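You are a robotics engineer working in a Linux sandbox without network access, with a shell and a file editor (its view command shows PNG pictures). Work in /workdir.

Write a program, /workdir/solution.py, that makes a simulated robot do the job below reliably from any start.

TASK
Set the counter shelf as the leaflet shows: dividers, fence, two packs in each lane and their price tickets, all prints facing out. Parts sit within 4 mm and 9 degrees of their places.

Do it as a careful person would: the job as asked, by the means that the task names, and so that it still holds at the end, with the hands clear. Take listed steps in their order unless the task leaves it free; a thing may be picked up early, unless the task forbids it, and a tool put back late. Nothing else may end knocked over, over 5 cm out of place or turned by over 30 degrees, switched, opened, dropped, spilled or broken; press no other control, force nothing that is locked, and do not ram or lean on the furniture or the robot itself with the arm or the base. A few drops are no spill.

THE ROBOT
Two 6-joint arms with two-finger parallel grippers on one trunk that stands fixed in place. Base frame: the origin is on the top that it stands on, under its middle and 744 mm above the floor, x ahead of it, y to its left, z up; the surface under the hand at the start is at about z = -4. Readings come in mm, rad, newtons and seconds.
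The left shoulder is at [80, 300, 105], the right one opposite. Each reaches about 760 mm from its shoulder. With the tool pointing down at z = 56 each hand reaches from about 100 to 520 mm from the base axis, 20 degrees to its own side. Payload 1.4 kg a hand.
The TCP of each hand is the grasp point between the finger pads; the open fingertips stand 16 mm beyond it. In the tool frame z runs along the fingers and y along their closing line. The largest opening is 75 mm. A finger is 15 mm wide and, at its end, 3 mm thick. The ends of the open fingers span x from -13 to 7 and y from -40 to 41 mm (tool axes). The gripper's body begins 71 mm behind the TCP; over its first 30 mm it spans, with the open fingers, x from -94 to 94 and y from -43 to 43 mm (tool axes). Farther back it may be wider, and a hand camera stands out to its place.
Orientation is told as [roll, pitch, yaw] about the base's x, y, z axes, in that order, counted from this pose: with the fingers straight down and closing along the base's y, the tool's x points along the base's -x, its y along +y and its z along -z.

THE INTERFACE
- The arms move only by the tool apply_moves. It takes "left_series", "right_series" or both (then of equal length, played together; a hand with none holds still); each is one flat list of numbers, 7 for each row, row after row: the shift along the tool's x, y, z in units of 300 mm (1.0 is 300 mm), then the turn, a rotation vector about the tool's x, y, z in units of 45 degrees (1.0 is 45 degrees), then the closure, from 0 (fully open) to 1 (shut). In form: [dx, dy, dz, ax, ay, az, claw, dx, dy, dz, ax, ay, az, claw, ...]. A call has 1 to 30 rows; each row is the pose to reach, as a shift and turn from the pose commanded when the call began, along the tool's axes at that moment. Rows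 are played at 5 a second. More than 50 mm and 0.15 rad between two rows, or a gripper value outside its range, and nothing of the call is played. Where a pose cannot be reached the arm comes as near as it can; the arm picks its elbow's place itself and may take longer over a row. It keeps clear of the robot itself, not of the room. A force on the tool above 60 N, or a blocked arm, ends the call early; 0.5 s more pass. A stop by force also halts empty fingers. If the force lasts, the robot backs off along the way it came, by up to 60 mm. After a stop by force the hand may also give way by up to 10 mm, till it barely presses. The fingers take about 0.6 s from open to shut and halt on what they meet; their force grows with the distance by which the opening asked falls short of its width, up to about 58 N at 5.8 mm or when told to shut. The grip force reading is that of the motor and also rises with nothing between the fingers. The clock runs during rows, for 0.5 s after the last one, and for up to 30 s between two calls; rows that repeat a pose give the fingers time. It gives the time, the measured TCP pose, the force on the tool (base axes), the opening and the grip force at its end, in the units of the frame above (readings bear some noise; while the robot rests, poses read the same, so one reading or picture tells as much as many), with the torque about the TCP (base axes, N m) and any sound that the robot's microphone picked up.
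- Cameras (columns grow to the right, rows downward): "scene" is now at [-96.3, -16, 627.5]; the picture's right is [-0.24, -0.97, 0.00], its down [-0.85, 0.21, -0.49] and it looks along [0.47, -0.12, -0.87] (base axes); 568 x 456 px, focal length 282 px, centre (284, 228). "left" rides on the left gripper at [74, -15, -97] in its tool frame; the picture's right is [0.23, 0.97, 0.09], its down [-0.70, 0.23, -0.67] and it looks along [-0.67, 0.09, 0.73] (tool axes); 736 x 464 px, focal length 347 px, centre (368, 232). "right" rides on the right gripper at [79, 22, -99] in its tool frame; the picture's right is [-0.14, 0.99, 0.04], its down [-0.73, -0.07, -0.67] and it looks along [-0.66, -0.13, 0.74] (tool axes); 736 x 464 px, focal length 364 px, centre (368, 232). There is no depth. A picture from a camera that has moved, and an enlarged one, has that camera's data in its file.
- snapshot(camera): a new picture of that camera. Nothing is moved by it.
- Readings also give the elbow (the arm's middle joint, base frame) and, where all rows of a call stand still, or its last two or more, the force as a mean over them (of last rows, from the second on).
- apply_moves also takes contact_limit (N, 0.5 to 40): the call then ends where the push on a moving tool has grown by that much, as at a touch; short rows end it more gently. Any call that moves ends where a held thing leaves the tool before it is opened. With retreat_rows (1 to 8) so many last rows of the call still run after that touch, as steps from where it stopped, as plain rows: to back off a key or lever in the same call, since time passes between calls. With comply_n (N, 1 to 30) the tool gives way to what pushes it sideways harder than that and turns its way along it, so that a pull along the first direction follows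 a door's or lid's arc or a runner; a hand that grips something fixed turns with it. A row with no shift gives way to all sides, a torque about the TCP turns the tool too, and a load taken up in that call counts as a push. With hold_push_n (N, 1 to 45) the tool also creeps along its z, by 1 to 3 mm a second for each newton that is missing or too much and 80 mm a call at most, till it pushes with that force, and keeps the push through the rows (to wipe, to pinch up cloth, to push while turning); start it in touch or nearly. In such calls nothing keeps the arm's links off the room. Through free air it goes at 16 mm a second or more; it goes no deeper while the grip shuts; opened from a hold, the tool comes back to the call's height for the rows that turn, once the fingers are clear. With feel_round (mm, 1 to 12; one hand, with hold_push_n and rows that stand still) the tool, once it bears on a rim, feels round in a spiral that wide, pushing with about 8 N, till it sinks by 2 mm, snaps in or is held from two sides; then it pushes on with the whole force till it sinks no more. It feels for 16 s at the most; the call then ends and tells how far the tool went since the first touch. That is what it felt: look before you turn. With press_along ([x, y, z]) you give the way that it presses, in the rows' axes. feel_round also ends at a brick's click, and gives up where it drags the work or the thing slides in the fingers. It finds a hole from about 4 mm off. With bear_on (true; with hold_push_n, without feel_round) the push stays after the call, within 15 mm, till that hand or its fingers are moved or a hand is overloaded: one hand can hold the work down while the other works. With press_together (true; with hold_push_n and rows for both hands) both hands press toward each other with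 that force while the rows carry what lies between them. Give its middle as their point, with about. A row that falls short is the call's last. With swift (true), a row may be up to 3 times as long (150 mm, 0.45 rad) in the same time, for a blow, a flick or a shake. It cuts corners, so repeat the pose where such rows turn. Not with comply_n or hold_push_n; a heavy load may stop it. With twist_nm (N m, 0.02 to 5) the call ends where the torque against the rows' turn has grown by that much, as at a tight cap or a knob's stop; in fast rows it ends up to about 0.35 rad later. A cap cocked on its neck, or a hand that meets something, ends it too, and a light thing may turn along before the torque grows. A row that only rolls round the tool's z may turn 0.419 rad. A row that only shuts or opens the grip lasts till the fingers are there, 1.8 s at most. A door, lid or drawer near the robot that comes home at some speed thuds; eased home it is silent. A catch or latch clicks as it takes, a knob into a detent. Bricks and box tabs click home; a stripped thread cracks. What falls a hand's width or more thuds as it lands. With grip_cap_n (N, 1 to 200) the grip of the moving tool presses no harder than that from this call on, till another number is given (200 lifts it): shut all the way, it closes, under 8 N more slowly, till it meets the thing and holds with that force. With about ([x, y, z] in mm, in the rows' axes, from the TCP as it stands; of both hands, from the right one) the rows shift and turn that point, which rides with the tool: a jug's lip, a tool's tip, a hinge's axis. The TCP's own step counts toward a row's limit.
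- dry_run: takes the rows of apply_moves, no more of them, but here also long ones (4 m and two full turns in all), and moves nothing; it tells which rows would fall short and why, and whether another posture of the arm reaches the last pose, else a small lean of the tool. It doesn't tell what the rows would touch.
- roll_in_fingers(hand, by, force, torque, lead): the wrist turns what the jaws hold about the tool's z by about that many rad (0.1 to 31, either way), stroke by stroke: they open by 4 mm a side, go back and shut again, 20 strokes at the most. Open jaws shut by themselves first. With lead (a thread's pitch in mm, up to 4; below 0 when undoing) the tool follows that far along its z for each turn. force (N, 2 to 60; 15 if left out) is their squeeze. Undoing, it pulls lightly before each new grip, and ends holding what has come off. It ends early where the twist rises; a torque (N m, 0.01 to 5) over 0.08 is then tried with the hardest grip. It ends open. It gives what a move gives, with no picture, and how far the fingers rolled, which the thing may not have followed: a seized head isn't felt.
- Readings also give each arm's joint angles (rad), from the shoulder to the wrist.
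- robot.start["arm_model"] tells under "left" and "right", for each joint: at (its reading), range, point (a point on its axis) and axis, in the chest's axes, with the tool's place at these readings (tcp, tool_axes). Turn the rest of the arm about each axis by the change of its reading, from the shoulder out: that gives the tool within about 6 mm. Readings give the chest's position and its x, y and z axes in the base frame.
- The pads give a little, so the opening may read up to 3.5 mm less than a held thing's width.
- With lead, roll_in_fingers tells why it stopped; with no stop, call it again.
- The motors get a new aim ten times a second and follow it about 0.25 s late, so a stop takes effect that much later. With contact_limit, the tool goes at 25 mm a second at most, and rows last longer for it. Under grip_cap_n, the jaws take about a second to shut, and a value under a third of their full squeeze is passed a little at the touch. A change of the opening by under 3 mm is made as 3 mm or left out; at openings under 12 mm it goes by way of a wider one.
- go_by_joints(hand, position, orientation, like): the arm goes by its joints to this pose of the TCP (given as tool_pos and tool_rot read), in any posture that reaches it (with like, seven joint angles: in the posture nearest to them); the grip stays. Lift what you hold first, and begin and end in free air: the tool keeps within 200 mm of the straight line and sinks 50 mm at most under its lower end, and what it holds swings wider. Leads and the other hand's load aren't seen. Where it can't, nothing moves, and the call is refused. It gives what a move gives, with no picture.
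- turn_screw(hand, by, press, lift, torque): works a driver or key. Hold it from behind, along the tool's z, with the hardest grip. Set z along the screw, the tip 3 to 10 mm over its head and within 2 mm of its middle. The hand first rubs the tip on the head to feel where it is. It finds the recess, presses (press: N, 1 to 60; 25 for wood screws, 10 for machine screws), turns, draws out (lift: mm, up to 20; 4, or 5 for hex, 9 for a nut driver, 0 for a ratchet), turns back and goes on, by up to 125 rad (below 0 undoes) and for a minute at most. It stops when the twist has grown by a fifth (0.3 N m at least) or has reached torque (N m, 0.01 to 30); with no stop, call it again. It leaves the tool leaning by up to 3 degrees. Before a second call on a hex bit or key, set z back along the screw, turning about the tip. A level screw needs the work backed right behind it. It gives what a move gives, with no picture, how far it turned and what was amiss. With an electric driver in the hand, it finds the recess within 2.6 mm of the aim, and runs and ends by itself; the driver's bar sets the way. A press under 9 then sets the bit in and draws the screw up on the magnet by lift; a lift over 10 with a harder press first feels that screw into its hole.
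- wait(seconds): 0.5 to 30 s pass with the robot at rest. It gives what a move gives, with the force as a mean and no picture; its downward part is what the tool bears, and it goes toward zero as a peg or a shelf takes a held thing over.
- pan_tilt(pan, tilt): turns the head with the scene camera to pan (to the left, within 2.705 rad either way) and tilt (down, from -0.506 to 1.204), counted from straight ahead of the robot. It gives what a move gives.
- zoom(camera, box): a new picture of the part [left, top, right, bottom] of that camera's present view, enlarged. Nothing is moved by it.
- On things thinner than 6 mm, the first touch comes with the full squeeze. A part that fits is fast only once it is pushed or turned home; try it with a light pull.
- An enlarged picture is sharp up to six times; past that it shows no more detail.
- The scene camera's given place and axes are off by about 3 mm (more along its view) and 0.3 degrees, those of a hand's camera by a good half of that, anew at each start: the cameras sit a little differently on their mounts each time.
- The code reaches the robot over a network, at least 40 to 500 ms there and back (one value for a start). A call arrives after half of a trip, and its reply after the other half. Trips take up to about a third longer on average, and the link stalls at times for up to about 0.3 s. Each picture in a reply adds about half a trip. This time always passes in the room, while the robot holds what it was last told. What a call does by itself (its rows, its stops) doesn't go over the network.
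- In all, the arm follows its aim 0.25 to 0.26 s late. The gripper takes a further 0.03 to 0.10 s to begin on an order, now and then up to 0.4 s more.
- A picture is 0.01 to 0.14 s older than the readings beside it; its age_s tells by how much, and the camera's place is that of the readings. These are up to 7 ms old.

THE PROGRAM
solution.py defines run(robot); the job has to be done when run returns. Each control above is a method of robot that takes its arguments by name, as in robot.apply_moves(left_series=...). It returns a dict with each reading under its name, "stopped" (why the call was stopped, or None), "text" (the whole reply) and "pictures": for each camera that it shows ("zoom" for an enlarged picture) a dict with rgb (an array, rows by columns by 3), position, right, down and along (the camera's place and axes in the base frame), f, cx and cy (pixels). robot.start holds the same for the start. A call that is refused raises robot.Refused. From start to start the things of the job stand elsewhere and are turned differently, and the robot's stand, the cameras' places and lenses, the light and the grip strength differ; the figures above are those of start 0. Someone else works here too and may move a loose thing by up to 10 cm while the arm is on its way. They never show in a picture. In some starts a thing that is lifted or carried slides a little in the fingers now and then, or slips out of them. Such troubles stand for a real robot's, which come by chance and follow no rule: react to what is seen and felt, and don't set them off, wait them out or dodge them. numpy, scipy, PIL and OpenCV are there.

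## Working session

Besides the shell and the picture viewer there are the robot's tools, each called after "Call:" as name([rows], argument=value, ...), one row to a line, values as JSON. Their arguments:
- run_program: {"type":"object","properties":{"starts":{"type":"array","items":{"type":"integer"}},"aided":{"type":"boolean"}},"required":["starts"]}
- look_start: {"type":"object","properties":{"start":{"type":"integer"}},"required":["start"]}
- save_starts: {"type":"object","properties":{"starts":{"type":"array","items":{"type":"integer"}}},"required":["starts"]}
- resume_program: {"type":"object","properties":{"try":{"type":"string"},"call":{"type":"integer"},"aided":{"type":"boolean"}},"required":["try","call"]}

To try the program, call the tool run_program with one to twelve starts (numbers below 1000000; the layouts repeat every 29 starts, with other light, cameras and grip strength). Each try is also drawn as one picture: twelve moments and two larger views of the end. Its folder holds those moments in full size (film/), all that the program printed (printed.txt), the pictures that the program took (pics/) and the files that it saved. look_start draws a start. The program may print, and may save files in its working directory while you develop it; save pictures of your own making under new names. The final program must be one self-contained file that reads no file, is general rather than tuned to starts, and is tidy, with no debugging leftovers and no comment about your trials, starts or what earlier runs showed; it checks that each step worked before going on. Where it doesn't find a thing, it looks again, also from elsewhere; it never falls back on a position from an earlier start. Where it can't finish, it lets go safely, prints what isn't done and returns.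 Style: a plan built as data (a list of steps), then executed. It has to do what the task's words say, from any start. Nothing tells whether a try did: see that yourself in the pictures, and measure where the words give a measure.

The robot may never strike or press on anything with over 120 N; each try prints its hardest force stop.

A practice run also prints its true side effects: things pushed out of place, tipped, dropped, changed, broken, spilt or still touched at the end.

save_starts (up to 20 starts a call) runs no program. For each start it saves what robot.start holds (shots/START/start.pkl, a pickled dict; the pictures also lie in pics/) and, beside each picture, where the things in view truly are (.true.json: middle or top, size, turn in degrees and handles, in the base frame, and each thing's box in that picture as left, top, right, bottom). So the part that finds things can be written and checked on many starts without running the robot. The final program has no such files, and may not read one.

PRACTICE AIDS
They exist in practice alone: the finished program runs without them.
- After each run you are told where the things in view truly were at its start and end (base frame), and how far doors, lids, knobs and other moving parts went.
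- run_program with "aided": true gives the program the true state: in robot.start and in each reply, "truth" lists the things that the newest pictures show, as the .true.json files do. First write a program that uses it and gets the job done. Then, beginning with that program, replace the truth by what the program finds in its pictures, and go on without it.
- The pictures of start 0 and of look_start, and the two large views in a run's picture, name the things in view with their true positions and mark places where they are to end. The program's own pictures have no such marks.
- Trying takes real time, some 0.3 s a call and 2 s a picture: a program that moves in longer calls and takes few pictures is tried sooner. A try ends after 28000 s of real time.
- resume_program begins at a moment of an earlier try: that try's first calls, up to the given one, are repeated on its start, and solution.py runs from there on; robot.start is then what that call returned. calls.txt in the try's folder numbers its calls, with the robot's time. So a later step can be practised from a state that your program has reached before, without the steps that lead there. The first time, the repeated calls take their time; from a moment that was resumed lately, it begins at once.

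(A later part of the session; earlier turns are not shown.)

```bash
cd /workdir && cat src/75_work.py src/80_job.py
```

```text
# ---------------------------------------------------------------------------
# Taking and placing
# ---------------------------------------------------------------------------

GRIP_FORCE = {"pack": 14, "divider": 35, "fence": 45, "ticket": 30}
WEIGHT = {"pack": 0.9, "divider": 0.2, "fence": 0.4, "ticket": 0.1}
# From this height on a part is so far in its slot that it slides home when it is let go.
SLIDES_HOME = {"divider": 6.0, "fence": 6.5, "ticket": 3.5}
# Where to aim, along and across a part, at each try to set it down.
AIMS = np.array([(0, 0, 0), (0, 0, 0), (0, 1.2, 0), (0, -1.2, 0), (1.8, 0, 0), (-1.8, 0, 0)])


class Worker(Scout):
    """Carries out moves."""

    def __init__(self, robot):
        super().__init__(robot)
        self.move = None
        self.way_out = None  # the shift that frees the hand, while it is among things

    @property
    def is_holding(self):
        return any(arm.part for arm in self.rig.arms)

    def postures(self, site):
        postures = site.postures(self.move.arm, self.move.grip, margin=0.02, lean=0.1)
        if postures is None:
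            raise Setback(f"the {self.move.arm.hand} arm can't reach")
        return postures

    def open_at(self, site):
        """Open the fingers as far as the room at this site allows."""
        arm, width = self.move.arm, self.move.grip.width
        space = Room(self.world, arm, [self.move.part]).gaps(self.postures(site)[:2], width + LEAST_PLAY)[:, 1].min()
        self.rig.open_to(arm, width + np.clip(space + LEAST_PLAY / 2, LEAST_PLAY, MOST_PLAY))

    def fingers_hold(self):
        width = self.move.grip.width
        return max(1.5, width - 5) < self.move.arm.opening < width + 3

    def find_again(self, spread):
        """Check that the part to be taken is where the move has it."""
        arm, part, planned = self.move.arm, self.move.part, self.move.part.at
        view = self.look(arm)
        if (not self.refit(part, [view], spread)
                and self.refit(part, [view, self.scene_view_of(part, planned)], spread) is False):
            self.world.lose(part)
            raise Setback(f"the {part} is not where it was")
        self.world.note_facing(view, [part])
        if gap(planned, part.at)[1] > 1:
            raise Setback(f"the {part} faces the other way")

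    def take(self, move):
        """Go to a part, close in on it by the hand's camera, grip it and lift it clear."""
        arm, part, grip = move.arm, move.part, move.grip
        self.move = move
        self.go(arm, self.postures(move.source)[1])
        self.watch_shelf()
        self.open_at(move.source)
        self.find_again(3.5)
        self.way_out, aim = UP * (grip.depth + 20), grip.tool @ move.source.slant
        for height in (grip.depth + 6, 0):
            for _ in range(3):
                self.rig.settle(arm, self.line(arm, shifted(part.at @ aim, UP * height), FINGERTIP, 4))
                self.find_again(1.5)
                off = (inverse(arm.tool()) @ shifted(part.at @ aim, UP * height))[:3, 3]
                if np.all(np.abs(off) < (3, 2 if height else 1.3, 2.5)):
                    break
        self.close_on_part()
        tool = arm.tool()
        self.rig.settle(arm, self.line(arm, shifted(tool, move.source.entry), self.foot, 3))
        self.rig.follow(arm, self.line(arm, shifted(tool, move.source.hover), self.foot, 8))
        self.way_out = None

    def close_on_part(self):
        """The fingers bring the part into their middle plane, and leave it as it lies in that plane."""
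        arm, part, planned = self.move.arm, self.move.part, inverse(self.move.grip.tool)
        seen = inverse(arm.tool()) @ part.at
        self.rig.open_to(arm, 0, GRIP_FORCE[part.kind])
        self.world.put(part, None)
        if not self.fingers_hold():
            self.open_at(self.move.source)
            raise Setback(f"the fingers missed the {part}")
        swing = vector_of(seen[:3, :3] @ planned[:3, :3].T)[1]
        arm.hold(part, pose(seen[:3, 3] * (1, 0, 1), rot_y(swing) @ planned[:3, :3]))
        self.rig.bear(arm, WEIGHT[part.kind])

    @property
    def foot(self):
        """The middle of the held part's underside, in the tool's frame."""
        return apply(self.move.arm.held(), -UP * self.move.part.half[2])

    def scene_view_of(self, part, at):
        return self.world.balance(self.rig.close_view(part.body(at).grown(70)))

    def views_at(self, site):
        """The hand's view and the scene camera's view of a site."""
        if site.seat is None:
            return [self.look(self.move.arm), self.scene_view_of(self.move.part, site.at)]
        scene = self.world.balance(self.watch_shelf())
        return [self.look_at_shelf(self.move.arm), scene]

    def check_hold(self):
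        """Measure where the held part is."""
        arm, views = self.move.arm, self.views_at(self.move.target)
        verdicts = arm.watch_part(*views, bodies(self.world.known))
        if not self.fingers_hold() or (False in verdicts and True not in verdicts):
            raise Setback(f"the {arm.part} is not seen in the fingers")

    def goal(self, shift):
        """The pose of the tool that has the held part so far from its target."""
        site = self.move.target
        at = site.at if site.seat is None else self.world.shelf.at @ site.seat
        return shifted(at @ inverse(self.move.arm.held()), shift)

    def misses(self, shift):
        """How far each corner of the held part's foot is off this goal: along, across and up."""
        arm = self.move.arm
        corners = apply(arm.held(), SIGNS[::2] * arm.part.half)
        return (apply(arm.tool(), corners) - apply(self.goal(shift), corners)) @ self.move.target.at[:3, :3]

    def glide_to(self, shift):
        """Bring the held part so far from its target. Returns how far above that the hand stays."""
        return self.rig.glide(self.move.arm, self.line(self.move.arm, self.goal(shift), self.foot, 2.5))[2]

    def line_up(self, aside):
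        arm, site = self.move.arm, self.move.target
        for _ in range(4):
            self.rig.settle(arm, self.line(arm, self.goal(site.entry + aside), self.foot, 4))
            self.check_hold()
            if np.all(np.abs(self.misses(site.entry + aside)) < ((1.3, 1.0, 4) if site.slotted else (2, 2, 5))):
                break
        self.way_out = site.entry

    def lower(self, aside, *depths):
        """Lower the held part till it bears, to each of these depths below its target in turn."""
        start = self.move.target.entry[2]
        for height in (*np.linspace(start, -depths[0], 2 + int(start / 11))[1:-1], *np.negative(depths)):
            lag = self.glide_to(height * UP + aside)
            if lag > 6 or (self.move.target.slotted and height + lag < 1.5):
                break
        return height + lag

    def push_into_slot(self, aside):
        self.lower(aside, 1, 4)
        self.check_hold()
        return self.misses(0 * UP)[:, 2].max() < SLIDES_HOME[self.move.part.kind]

    def stand_on_table(self, aside):
        height = self.lower(aside, 1, 5, 9, 13)
        self.glide_to(height * UP + aside)
        return height < 10

    def stand_in_lane(self, aside):
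        if self.lower(aside, -2) > 7:
            return False
        shift = aside + 2 * UP
        for _ in range(2):
            self.check_hold()
            for _ in range(5):
                off = self.move.target.at[:3, :3] @ self.misses(1.2 * UP).mean(axis=0)
                if np.linalg.norm(off[:2]) < 1 and off[2] < 2:
                    break
                shift = shift - 0.4 * off.clip(-2, 2)
                self.glide_to(shift)
        return np.all(np.abs(self.misses(0 * UP).mean(axis=0)) < (2, 2, 4.5))

    def leave(self, move):
        """Carry the held part to the move's target, set it down there, let go and see that it stays."""
        site, self.move = move.target, move
        set_down = self.push_into_slot if site.slotted else self.stand_on_table if site.seat is None else self.stand_in_lane
        self.go(move.arm, self.postures(site)[3])
        self.check_hold()
        for aside in AIMS @ site.at[:3, :3].T:
            self.line_up(aside)
            if set_down(aside):
                return self.let_go()
        raise Setback(f"the {move.part} doesn't go into its place")

    def let_go(self):
        world, arm, part, site = self.world, self.move.arm, self.move.part, self.move.target
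        tool, spread = arm.tool(), 0.7 if site.slotted else 1.5
        guesses = [self.goal(0 * UP) @ arm.held()] + site.slotted * [tool @ arm.held()]
        self.open_at(site)
        arm.hold(None)
        self.rig.bear(arm, 0)
        world.put(part, guesses[0])
        self.way_out = None
        self.rig.glide(arm, self.line(arm, shifted(tool, UP * (self.move.grip.depth + 20)), FINGERTIP, 3))
        views = self.views_at(site)
        if not self.refit(part, views, spread, guesses):
            views = [self.inspect(part), self.scene_view_of(part, part.at)]
            if self.refit(part, views, spread, guesses) is False:
                world.put(part, None)
                raise Setback(f"the {part} didn't stay where it was put")
        world.note_facing(views[0], [part])

    def back_off(self):
        """After a setback, see whether the part is still held, and draw the hand out from among the things."""
        if self.move is None:
            return
        arm, way, self.way_out = self.move.arm, self.way_out, None
        self.move.part.failed_grips.append(self.move.grip)
        if arm.part and not self.fingers_hold():
            print(f"The {arm.part} has slipped out of the fingers.")
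            arm.hold(None)
            self.rig.bear(arm, 0)
        with suppress(Setback):
            if way is not None:
                self.rig.glide(arm, self.line(arm, shifted(arm.tool(), way), FINGERTIP, 3))


# ---------------------------------------------------------------------------
# The plan
# ---------------------------------------------------------------------------

# How far off its place a part may seem: distance and angle, with room for the cameras' errors.
TOLERANCE = (3.0, math.radians(6))


@dataclass(eq=False)
class Step:
    """One part to be put at (x, y) of the shelf, turned by yaw."""
    stage: str
    kind: str
    colour: str
    x: float
    y: float
    yaw: float = 0.0

    def __str__(self):
        return f"{self.colour or ''} {self.kind}".strip()

    def seat(self, part):
        """The part's pose in the shelf's frame."""
        return pose(np.array([self.x, self.y, SEAT_LEVEL]) * part.scale + UP * part.half[2], rot_z(self.yaw))

    def met_by(self, part):
        return str(part) == str(self) and part.seat is not None and any(
            np.all(np.less(gap(part.seat @ turn, self.seat(part)), TOLERANCE)) for turn in part.likenesses)

    def is_done(self, world):
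        return any(map(self.met_by, world.parts))


def build_plan(lanes):
    """The leaflet's steps. In each row the low packs go first, so that the fingers find room beside the others."""
    lane_x = {colour: (lane - 1.5) * LANE_PITCH for lane, colour in enumerate(lanes)}
    plan = [Step("dividers", "divider", None, x, DIVIDER_Y, math.pi / 2) for x in (-LANE_PITCH, 0, LANE_PITCH)]
    plan += [Step("fence", "fence", None, 0, FENCE_Y)]
    for stage, y in (("back row", BACK_ROW_Y), ("front row", FRONT_ROW_Y)):
        plan += [Step(stage, "pack", colour, lane_x[colour], y) for colour in sorted(lanes, key=PACK_HEIGHT.get)]
    return plan + [Step("tickets", "ticket", colour, lane_x[colour], TICKET_Y) for colour in lanes]


def advance(worker, step, plan):
    """Make one move toward the step's end."""
    world, arms = worker.world, worker.rig.arms
    worker.watch_shelf()
    if worker.is_holding:
        move = choose_move(world, arms, [worker.move.part], step.seat(worker.move.part), worker.move)
        if move is None:
            raise Setback(f"no way is found to set the {step} down")
        return worker.leave(move)
    worker.watch_loose_parts()
    parts = [part for part in world.parts if str(part) == str(step) and not any(each.met_by(part) for each in plan)]
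    if all(part.at is None for part in parts) or world.missing != worker.given_up:
        worker.survey()
    parts = [part for part in parts if part.at is not None]
    if not parts:
        raise Setback(f"no {step} is to be seen")
    for part in parts:
        worker.check_facing(part)
    move = choose_move(world, arms, parts, step.seat(parts[0])) or choose_clearing_move(world, arms, parts[0])
    if move is None:
        raise Setback(f"no way is found to bring the {step} to its place")
    if move.arm.sightings < ENOUGH_SIGHTINGS:
        return worker.calibrate(move.arm)
    worker.take(move)
    worker.watch_shelf()
    return worker.leave(move)


def put_aside(worker):
    """Stand the held part on a free spot of the table."""
    move = choose_way_aside(worker.world, worker.move)
    if move is None:
        raise Setback(f"no spot is found for the {worker.move.part}")
    worker.leave(move)


def persist(worker, is_done, action, *arguments):
    """Repeat an action till its end is reached, or it has met too many setbacks."""
    setbacks = 0
    for _ in range(12):
        if is_done() or setbacks >= 5:
            break
        try:
            action(*arguments)
        except Setback as setback:
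            print(f"Setback: {setback}.")
            setbacks += 1
            worker.back_off()
    return is_done()


def work_at(worker, step, plan):
    """Returns whether the hands are free afterwards."""
    persist(worker, lambda: step.is_done(worker.world), advance, worker, step, plan)
    return persist(worker, lambda: not worker.is_holding, put_aside, worker)


def carry_out(worker, stage, plan):
    """Do a stage's steps and check them; what is amiss gets another turn. Returns whether the hands are free."""
    for _ in range(3):
        if not all(work_at(worker, step, plan) for step in stage):
            return False
        with suppress(Setback):
            worker.review()
        if all(step.is_done(worker.world) for step in stage):
            break
    return True


def run(robot):
    worker = Worker(robot)
    world = worker.world
    for arm in worker.rig.arms:
        with suppress(Setback):
            worker.rig.wake(arm)
    if not persist(worker, lambda: world.lanes, worker.survey):
        print("Not done: the shelf and its leaflet were not found, so nothing was moved.")
        return
    plan = build_plan(world.lanes)
    for _, stage in itertools.groupby(plan, key=lambda step: step.stage):
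        if not carry_out(worker, list(stage), plan):
            break
    undone = [f"{step} ({step.stage})" for step in plan if not step.is_done(world)]
    print(f"Not done: {', '.join(undone)}." if undone else "The shelf is set as the leaflet shows.")
```

```bash
cd /workdir && cat src/00_head.py src/10_kin.py src/20_shapes.py src/22_things.py src/24_body.py
```

```text
"""Set up the counter shelf as its leaflet shows: dividers, fence, packs and price tickets."""

import itertools
import math
from contextlib import suppress
from dataclasses import dataclass
from functools import cache, cached_property

import cv2
import numpy as np
from scipy import ndimage
from scipy.spatial.transform import Rotation


# ---------------------------------------------------------------------------
# Poses and arm kinematics
# ---------------------------------------------------------------------------
# A pose is a 4 x 4 matrix in mm. A posture is (azimuth, shoulder, elbow, wrist
# pitch, wrist yaw, roll), counted the same way for both arms.

HANDS = ("left", "right")
ARM_BASE = {"left": np.array([60.0, 300.0, 105.0]), "right": np.array([60.0, -300.0, 105.0])}
SHOULDER_OUT, UPPER_ARM, FOREARM, FOREARM_BEND, WRIST_LINK = 20.0, 264.03, 252.24, 0.2402, 74.0
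WRIST_TO_TCP = np.array([44.0, 0.0, 166.3])
Q_LOW = np.array([-2.583, -1.536, 0.42, -1.536, -1.536, -2.059])
Q_HIGH = np.array([2.583, 2.059, 3.054, 1.536, 1.536, 2.059])
# About how far the hand moves for one radian of each joint.
LEVERS = np.array([400.0, 400.0, 320.0, 240.0, 180.0, 120.0])
TOOL_DOWN = np.diag([-1.0, 1.0, -1.0])
UP = np.array([0.0, 0.0, 1.0])


def rot_x(a):
    c, s = math.cos(a), math.sin(a)
    return np.array([[1, 0, 0], [0, c, -s], [0, s, c]])


def rot_y(a):
    c, s = math.cos(a), math.sin(a)
    return np.array([[c, 0, s], [0, 1, 0], [-s, 0, c]])


def rot_z(a):
    c, s = math.cos(a), math.sin(a)
    return np.array([[c, -s, 0], [s, c, 0], [0, 0, 1]])


def rot_of(vector):
    return cv2.Rodrigues(np.asarray(vector, float))[0]


def vector_of(rotation):
    return Rotation.from_matrix(rotation).as_rotvec()


def pose(position=(0, 0, 0), rotation=np.eye(3)):
    out = np.eye(4)
    out[:3, :3], out[:3, 3] = rotation, position
    return out


def inverse(p):
    return pose(-p[:3, :3].T @ p[:3, 3], p[:3, :3].T)


def apply(p, points):
    return np.asarray(points, float) @ p[:3, :3].T + p[:3, 3]


def shifted(p, shift):
    return pose(p[:3, 3] + shift, p[:3, :3])


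def between(a, b, share):
    turn = vector_of(a[:3, :3].T @ b[:3, :3])
    return pose(a[:3, 3] + share * (b[:3, 3] - a[:3, 3]), a[:3, :3] @ rot_of(share * turn))


def gap(a, b):
    """Distance and angle between two poses."""
    return (float(np.linalg.norm(a[:3, 3] - b[:3, 3])),
            float(np.linalg.norm(vector_of(a[:3, :3].T @ b[:3, :3]))))


def wrap(angle):
    return (angle + math.pi) % (2 * math.pi) - math.pi


def unit(vector):
    return vector / np.maximum(np.linalg.norm(vector, axis=-1, keepdims=True), 1e-9)


def yaw_of(p):
    return math.atan2(p[1, 0], p[0, 0])


def chain(hand, q):
    """A point on each joint's axis, the axes, and the tool's pose."""
    plane = rot_z(q[0])
    out, side = plane[:, 0], plane[:, 1]

    def link(length, angle):
        return length * (out * math.sin(angle) + UP * math.cos(angle))

    pitch = q[1] + q[2] + q[3]
    shoulder = ARM_BASE[hand] + SHOULDER_OUT * out
    elbow = shoulder + link(UPPER_ARM, q[1])
    wrist = elbow + link(FOREARM, q[1] + q[2] - FOREARM_BEND)
    hub = wrist + link(WRIST_LINK, pitch)
    mount = plane @ rot_y(pitch - math.pi) @ rot_x(q[4])
    axes = mount @ rot_z(q[5]) @ TOOL_DOWN
    return (np.array([ARM_BASE[hand], shoulder, elbow, wrist, hub, hub]),
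            np.array([UP, side, side, side, mount[:, 0], mount[:, 2]]),
            pose(hub + axes @ WRIST_TO_TCP, axes))


def forward(hand, q):
    return chain(hand, q)[2]


def jacobian(hand, q):
    """Shift of the TCP and turn of the tool (base axes) for each joint."""
    points, axes, tool = chain(hand, q)
    return np.vstack([np.cross(axes, tool[:3, 3] - points).T, axes.T])


def posture(hand, tool, margin=0.0):
    """The posture that gives this tool pose, or None where a joint can't take it."""
    axes = tool[:3, :3]
    hub = tool[:3, 3] - axes @ WRIST_TO_TCP - ARM_BASE[hand]
    azimuth = math.atan2(hub[1], hub[0])
    local = rot_z(-azimuth) @ axes @ TOOL_DOWN
    wrist_yaw = -math.asin(max(-1.0, min(1.0, local[1, 2])))
    pitch = math.pi + math.atan2(local[0, 2], local[2, 2])
    roll = math.atan2(local[1, 0], local[1, 1])
    out = math.hypot(hub[0], hub[1]) - SHOULDER_OUT - WRIST_LINK * math.sin(pitch)
    up = hub[2] - WRIST_LINK * math.cos(pitch)
    cosine = (out * out + up * up - UPPER_ARM ** 2 - FOREARM ** 2) / (2 * UPPER_ARM * FOREARM)
    if abs(cosine) > 0.985:
        return None
    bend = math.acos(cosine)
    shoulder = math.atan2(out, up) - math.atan2(FOREARM * math.sin(bend), UPPER_ARM + FOREARM * cosine)
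    elbow = bend + FOREARM_BEND
    q = np.array([azimuth, shoulder, elbow, wrap(pitch - shoulder - elbow), wrist_yaw, roll])
    return q if np.all(q >= Q_LOW + margin) and np.all(q <= Q_HIGH - margin) else None


def way_length(postures):
    return float(np.linalg.norm(np.diff(postures, axis=0) * LEVERS, axis=1).sum())


def steps_between(hand, start, goal):
    """Postures on the way from start to goal, each within one row of the last."""
    count = math.ceil(np.abs(goal - start).max() / 0.13)
    while True:
        path = np.linspace(start, goal, count + 1)
        tools = [forward(hand, q) for q in path]
        over = max((max(np.divide(gap(a, b), (36, 0.13))) for a, b in zip(tools, tools[1:])), default=0)
        if over <= 1:
            return path[1:]
        count = math.ceil(count * over)


# ---------------------------------------------------------------------------
# Boxes and shapes
# ---------------------------------------------------------------------------

SIGNS = np.array([(a, b, c) for a in (-1, 1) for b in (-1, 1) for c in (-1, 1)], float)
# By how many pixels a picture may misplace one point of an edge, and an edge as a whole; by how many mm a shape may.
POINT_NOISE, EDGE_NOISE, SHAPE_NOISE = 0.55, 0.4, 0.3


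class Boxes:
    """Oriented boxes: their centres, their axes (as columns) and their half sizes."""

    def __init__(self, centres=(), axes=(), halves=()):
        self.centres, self.halves = np.reshape(centres, (-1, 3)), np.reshape(halves, (-1, 3))
        self.axes = np.reshape(axes, (-1, 3, 3))

    def __len__(self):
        return len(self.centres)

    def __getitem__(self, which):
        return Boxes(self.centres[which], self.axes[which], self.halves[which])

    def __add__(self, other):
        return joined([self, other])

    def placed(self, at, scale=1.0):
        """The boxes at a pose, or at each pose of a stack in turn."""
        at = np.reshape(at, (-1, 1, 4, 4))
        centres = (at[..., :3, :3] @ (self.centres * scale)[..., None])[..., 0] + at[..., :3, 3]
        return Boxes(centres, at[..., :3, :3] @ self.axes, np.tile(self.halves * scale, (len(at), 1)))

    def grown(self, by):
        return Boxes(self.centres, self.axes, self.halves + by)

    def corners(self):
        return self.centres[:, None] + np.einsum("nij,nkj->nki", self.axes, SIGNS * self.halves[:, None])

    def hide(self, eye, points):
        """Whether the line of sight from the eye to each point passes through each box."""
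        start = np.einsum("ni,nij->jn", eye - self.centres, self.axes)
        enter, leave = 0.0, 1.0
        for k in range(3):
            rate = 1 / ((points - eye) @ self.axes[:, :, k].T + 1e-9)
            middle, half = -start[k] * rate, self.halves[:, k] * np.abs(rate)
            enter, leave = np.maximum(enter, middle - half), np.minimum(leave, middle + half)
        return enter < leave

    def clearance(self, other, enough):
        """How far each box is from the nearest of the others, up to `enough`; below 0 it overlaps."""
        spans = [np.einsum("nij,nj->ni", np.abs(each.axes), each.halves) for each in (self, other)]
        near = True
        for k in range(3):
            near &= (np.abs(self.centres[:, k, None] - other.centres[:, k])
                     < spans[0][:, k, None] + spans[1][:, k] + enough)
        mine, theirs = np.nonzero(near)
        a, b = self.axes[mine].transpose(0, 2, 1), other.axes[theirs].transpose(0, 2, 1)
        ways = np.concatenate([a, b, unit(np.cross(a[:, :, None], b[:, None]).reshape(-1, 9, 3) + 1e-6)], axis=1)
        apart_by = (np.abs(ways @ (self.centres[mine] - other.centres[theirs])[..., None])
                    - np.abs(ways @ self.axes[mine]) @ self.halves[mine][..., None]
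                    - np.abs(ways @ other.axes[theirs]) @ other.halves[theirs][..., None])
        out = np.full(len(self), float(enough))
        np.minimum.at(out, mine, apart_by.max(axis=(1, 2), initial=-1e9))
        return out


def joined(sets):
    sets = [Boxes(), *sets]
    return Boxes(*(np.concatenate([getattr(each, name) for each in sets]) for name in ("centres", "axes", "halves")))


def boxes(*spans):
    """Boxes from their ranges in x, y and z."""
    spans = np.array(spans, float)
    return Boxes(spans.mean(axis=2), [np.eye(3)] * len(spans), np.ptp(spans, axis=2) / 2)


class Shape:
    """A body of boxes, and points along the edges that show in a picture.

    Each row has the point, the edge's direction, the direction in which the picture is brighter (zero if
    unknown), the normal of a face that must be in sight (or zero), the number of a box that does not hide it,
    whether that face is round and shows an edge only where it turns away, and the point's weight in a fit.
    """

    def __init__(self, body=Boxes(), rows=np.zeros((0, 15)), spacing=2.5, faint=False):
        self.body, self.rows, self.spacing, self.faint = body, rows, spacing, faint

    def edge(self, a, b, bright=(0, 0, 0), facing=(0, 0, 0), within=-1, contour=False):
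        a, b = np.array(a, float), np.array(b, float)
        count = min(max(2, round(np.linalg.norm(b - a) / self.spacing)), 48)
        shares = (np.arange(count)[:, None] + 0.5) / count
        rest = [*unit(b - a), *bright, *facing, within, contour, 1 / (POINT_NOISE ** 2 + count * EDGE_NOISE ** 2)]
        self.rows = np.vstack([self.rows, np.hstack([a + shares * (b - a), np.tile(rest, (count, 1))])])

    def lines(self, scale):
        """The points and directions of the sharp edges."""
        return self.rows[self.rows[:, 13] == 0, :6] * np.repeat([scale, 1], 3)

    def placed_rows(self, at, scale):
        rows = self.rows.copy()
        rows[:, :3] = apply(at, rows[:, :3] * scale)
        rows[:, 3:12] = (rows[:, 3:12].reshape(-1, 3) @ at[:3, :3].T).reshape(-1, 9)
        return rows

    def in_sight(self, view, at, scale=1.0, blockers=Boxes(), border=3):
        """The rows that this view shows, in the world's frame."""
        rows = self.placed_rows(at, scale)
        sight = unit(view.eye - rows[:, :3])
        along = np.einsum("ij,ij->i", sight, rows[:, 3:6])
        facing = np.einsum("ij,ij->i", unit(sight - along[:, None] * rows[:, 3:6]), rows[:, 9:12])
        turned = np.where(rows[:, 13], np.abs(facing) < 0.16, facing >= 0.15 * rows[:, 9:12].any(axis=1))
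        rows = rows[turned & (np.abs(along) < 0.97) & view.shows(rows[:, :3], border)]
        own = self.body.placed(at, scale).grown(-0.05).hide(view.eye, rows[:, :3])
        rows = rows[~(own & (rows[:, 12:13] != np.arange(len(self.body)))).any(axis=1)]
        return rows[view.sees(rows[:, :3], blockers, border)]


# ---------------------------------------------------------------------------
# The things of the job
# ---------------------------------------------------------------------------
# Sizes are in mm at scale 1. Seen from its front, a thing's x runs to the right, y away
# and z up. A part's origin is its middle; the shelf's and the leaflet's lie on the table.

COLOURS = ("red", "orange", "yellow", "blue")
PACK_HEIGHT = {"red": 78, "orange": 90, "yellow": 94, "blue": 86}
PLATE_SIZE = {"divider": (84, 4, 46), "fence": (270, 4, 34), "ticket": (46, 4, 34), "sign": (124.5, 3, 112)}
LANE_PITCH, SHELF_FLOOR, SEAT_LEVEL, SHELF_TOP, RACK_FLOOR, RACK_TOP = 68.0, 15.0, 16.0, 128.0, 6.0, 19.0
DIVIDER_Y, FENCE_Y, TICKET_Y, BACK_ROW_Y, FRONT_ROW_Y = 21.4, -28.6, -59.1, 43.5, 0.5
FENCE_STRIPE = ((10.1, 1), (14.4, -1))
LEAFLET_LEAN, LEAFLET_FOOT = math.radians(30), 4.5
HALF_TURN = pose(rotation=rot_z(math.pi))


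def shelf_shape():
    shape = Shape(boxes([(-142.8, 142.8), (-69, 69), (3, SHELF_FLOOR)],
                        [(-139.5, 139.5), (65, 68.7), (SHELF_FLOOR, SHELF_TOP)]), spacing=3.5)

    def slot(x, y, half, top):
        shape.body += boxes([(x - half - 4.2, x + half + 4.2), (y - 6.6, y + 6.6), (SHELF_FLOOR, top)])
        own = len(shape.body) - 1
        for out, z, bright, lean, within in ((4.2, top, -1, 0, -1), (1.75, top, 1, 0, own), (0, top - 3.2, 1, 1, own)):
            a, b = half + out, 2.4 + out
            for side in (-1, 1):
                shape.edge((x - a, y + side * b, z), (x + a, y + side * b, z), (0, side * bright, lean),
                           (0, -0.8 * side * lean, 0.6 * lean), within)
                shape.edge((x + side * a, y - b, z), (x + side * a, y + b, z), (side * bright, 0, lean),
                           (-0.8 * side * lean, 0, 0.6 * lean), within)

    slot(0, FENCE_Y, 135.8, 28.1)
    for lane in range(4):
        slot((lane - 1.5) * LANE_PITCH, TICKET_Y, 23.6, 25.1)
    shape.edge((-142.8, -69, SHELF_FLOOR), (142.8, -69, SHELF_FLOOR), (0, 1, 0), (0, -1, 0))
    for y in (65, 68.7):
        for z in (104.4, SHELF_TOP):
            shape.edge((-139.5, y, z), (139.5, y, z))
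    for side in (-1, 1):
        shape.edge((-142.8, side * 69, 3), (142.8, side * 69, 3))
        for z in (3, SHELF_FLOOR):
            shape.edge((side * 142.8, -69, z), (side * 142.8, 69, z))
        for y in (65, 68.7):
            shape.edge((side * 139.5, y, 75), (side * 139.5, y, SHELF_TOP))
        shape.body += boxes([(side * 134, side * 138), (-21.9, 65), (SHELF_FLOOR, 50)])
        shape.body += boxes([(-2, 2), (0, 84), (-25, 0)]).placed(pose((side * 136, -21.9, 50), rot_x(0.28)))
        for x, bright in ((134, side), (138, -side)):
            shape.edge((side * x, -21.9, 50), (side * x, 65, 75), (bright, 0, 0))
            shape.edge((side * x, -21.9, 28), (side * x, -21.9, 50))
    for x in (-LANE_PITCH, 0, LANE_PITCH):
        shape.body += boxes([(x - 4.5, x + 4.5), (56, 65), (SHELF_FLOOR, 43)],
                            [(x - 4.5, x + 4.5), (-21, -11), (SHELF_FLOOR, 28)])
    return shape


def leaflet_shape():
    shape = Shape(boxes([(-210, 210), (0.5, 3), (0, 300)]), spacing=6.0)
    for x in (-210, 210):
        shape.edge((x, 0, 0), (x, 0, 300))
    for x in (-201, -100.5, 0, 100.5, 201):
        shape.edge((x, 0, 7), (x, 0, 269.5))
    for half, z in ((210, 0), (201, 138.5), (201, 269.5), (210, 300)):
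        shape.edge((-half, 0, z), (half, 0, z))
    return shape


def box_shape(size, rounding=0.0):
    """A box; one whose upper corners are rounded is white, and its top is brighter than what lies beside it."""
    half = np.array(size) / 2 - 0.15
    shape = Shape(Boxes((0, 0, 0), np.eye(3), half), faint=rounding > 0)
    for corner in SIGNS * half:
        for k in np.flatnonzero((corner < 0) & (half > rounding * (corner[2] > 0))):
            way, end = np.eye(3)[k], corner * (1 - 2 * np.eye(3)[k])
            bright = (0, -np.sign(corner[1]) * (rounding > 0 and k == 0 and corner[2] > 0), 0)
            shape.edge(corner + way * rounding * (corner[2] > 0), end - way * rounding * (end[2] > 0), bright)
    for corner in SIGNS[1::2] if rounding else ():
        normals = corner * [(math.cos(angle), 0, math.sin(angle)) for angle in np.radians((9, 27, 45, 63, 81))]
        arc = corner * (half - (rounding, 0, rounding)) + rounding * normals
        for a, b in zip(arc, arc[1:]):
            shape.edge(a, b, facing=(0, corner[1], 0), within=0)
        for point, normal in zip(arc, normals) if corner[1] < 0 else ():
            shape.edge(point, point * (1, -1, 1), facing=normal, within=0, contour=True)
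    return shape


class Thing:
    """A thing and what is known of it."""

    def __init__(self, kind, colour=None, at=None, scale=1.0):
        self.kind, self.colour, self.at, self.scale = kind, colour, at, scale
        self.paint = colour or ("green" if kind in ("fence", "sign", "shelf") else "white")
        self.hue, self.failed_grips, self.not_at = None, [], []
        self.front = 0.0  # how sure it is which side is its front
        self.seat = None  # its pose in the shelf's frame, once it is in there
        self.likenesses = (np.eye(4), HALF_TURN) if kind in ("divider", "fence") else (np.eye(4),)
        if kind in ("shelf", "leaflet"):
            self.shape = shelf_shape() if kind == "shelf" else leaflet_shape()
        else:
            self.shape = box_shape(PLATE_SIZE.get(kind) or (52, 38, PACK_HEIGHT[colour]), 8.5 * (kind == "divider"))
        if kind == "fence":
            for side, (z, bright) in itertools.product((-1, 1), FENCE_STRIPE):
                self.shape.edge((-134, 1.85 * side, z), (134, 1.85 * side, z), (0, 0, bright), (0, side, 0))

    def __str__(self):
        return f"{self.colour} {self.kind}" if self.colour in COLOURS else self.kind

    @property
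    def half(self):
        return self.shape.body.halves[0] * self.scale

    def body(self, at=None):
        return self.shape.body.placed(self.at if at is None else at, self.scale)


def bodies(things, but=()):
    return joined(thing.body() for thing in things if thing.at is not None and thing not in but)


# ---------------------------------------------------------------------------
# The robot's own body
# ---------------------------------------------------------------------------

FULL_OPENING = 75.0
# Slices of a finger from its tip on: range in z, back edge in x, thickness.
FINGER = (((9, 16), -10, 3), ((2, 9), -16, 4), ((-6, 2), -23, 5), ((-14, -6), -30, 6.5), ((-22, -14), -37, 10),
          ((-30, -22), -43, 14), ((-39, -30), -50, 18), ((-50, -39), -72, 23), ((-64, -50), -94, 24))
POLE = (boxes([(-46, 70), (-58, 58), (-20, 15)])
        + boxes([(-17, 17), (-17, 17), (0, 560)]).placed(pose((12, 0, 0), rot_y(-0.233))))


def gripper_body(opening, camera=None):
    """The gripper in the tool's frame; with the camera's place, also the camera on its stalk."""
    half = opening / 2
    spans = [[(back, 7), (side * half, side * (half + thick)), z] for z, back, thick in FINGER for side in (-1, 1)]
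    spans += [[(-94, 8), (-43, 43), (-90, -70)], [(-94, 8), (-half - 24, half + 24), (-76, -64)],
              [(-75, -13), (-31, 31), (-200, -88)]]
    if camera is not None:
        spans += [[(c - 17, c + 17) for c in camera + (8, 0, -8)],
                  [(-13, camera[0]), (min(0, camera[1]) - 7, max(0, camera[1]) + 7), (camera[2] - 18, camera[2])]]
    return boxes(*spans)


def stand_body(hand):
    return boxes([(-40, 40), (-102, 102), (-125, -88)]).placed(pose(ARM_BASE[hand]))


def pillar_body(hand):
    """The stand with the round room that the shoulder turns in."""
    turns = [pose(ARM_BASE[hand], rot_z(k * math.pi / 4)) for k in range(4)]
    return stand_body(hand) + boxes([(-48, 48), (-20, 20), (-88, 35)]).placed(turns)


# The boxes of the links, each in the frame of the joint that carries it.
LINKS = boxes([(-42, 42), (-42, 42), (-88, -35)], [(-30, 55), (-45, 45), (-45, 35)],
              [(-30, 30), (-30, 30), (30, 230)], [(-36, 36), (-42, 42), (228, 300)],
              [(-90, 0), (-42, 42), (-25, 90)], [(-88, -32), (-28, 28), (90, 215)], [(-93, -27), (-40, 40), (212, 278)],
              [(-122, -30), (-33, 33), (30, 107)])
LINK_JOINTS = [0, 0, 1, 1, 2, 2, 2, 3]


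def arm_body(hand, postures):
    """The links of an arm, without the gripper, in each of these postures."""
    frames = []
    for q in np.reshape(postures, (-1, 6)):
        joints, plane = chain(hand, q)[0], rot_z(q[0])
        frames.append([pose(joints[k], plane @ rot_y(q[1:k + 1].sum())) for k in range(4)])
    frames = np.array(frames)[:, LINK_JOINTS]
    return Boxes((frames[..., :3, :3] @ LINKS.centres[..., None])[..., 0] + frames[..., :3, 3],
                 frames[..., :3, :3], np.tile(LINKS.halves, (len(frames), 1)))
```

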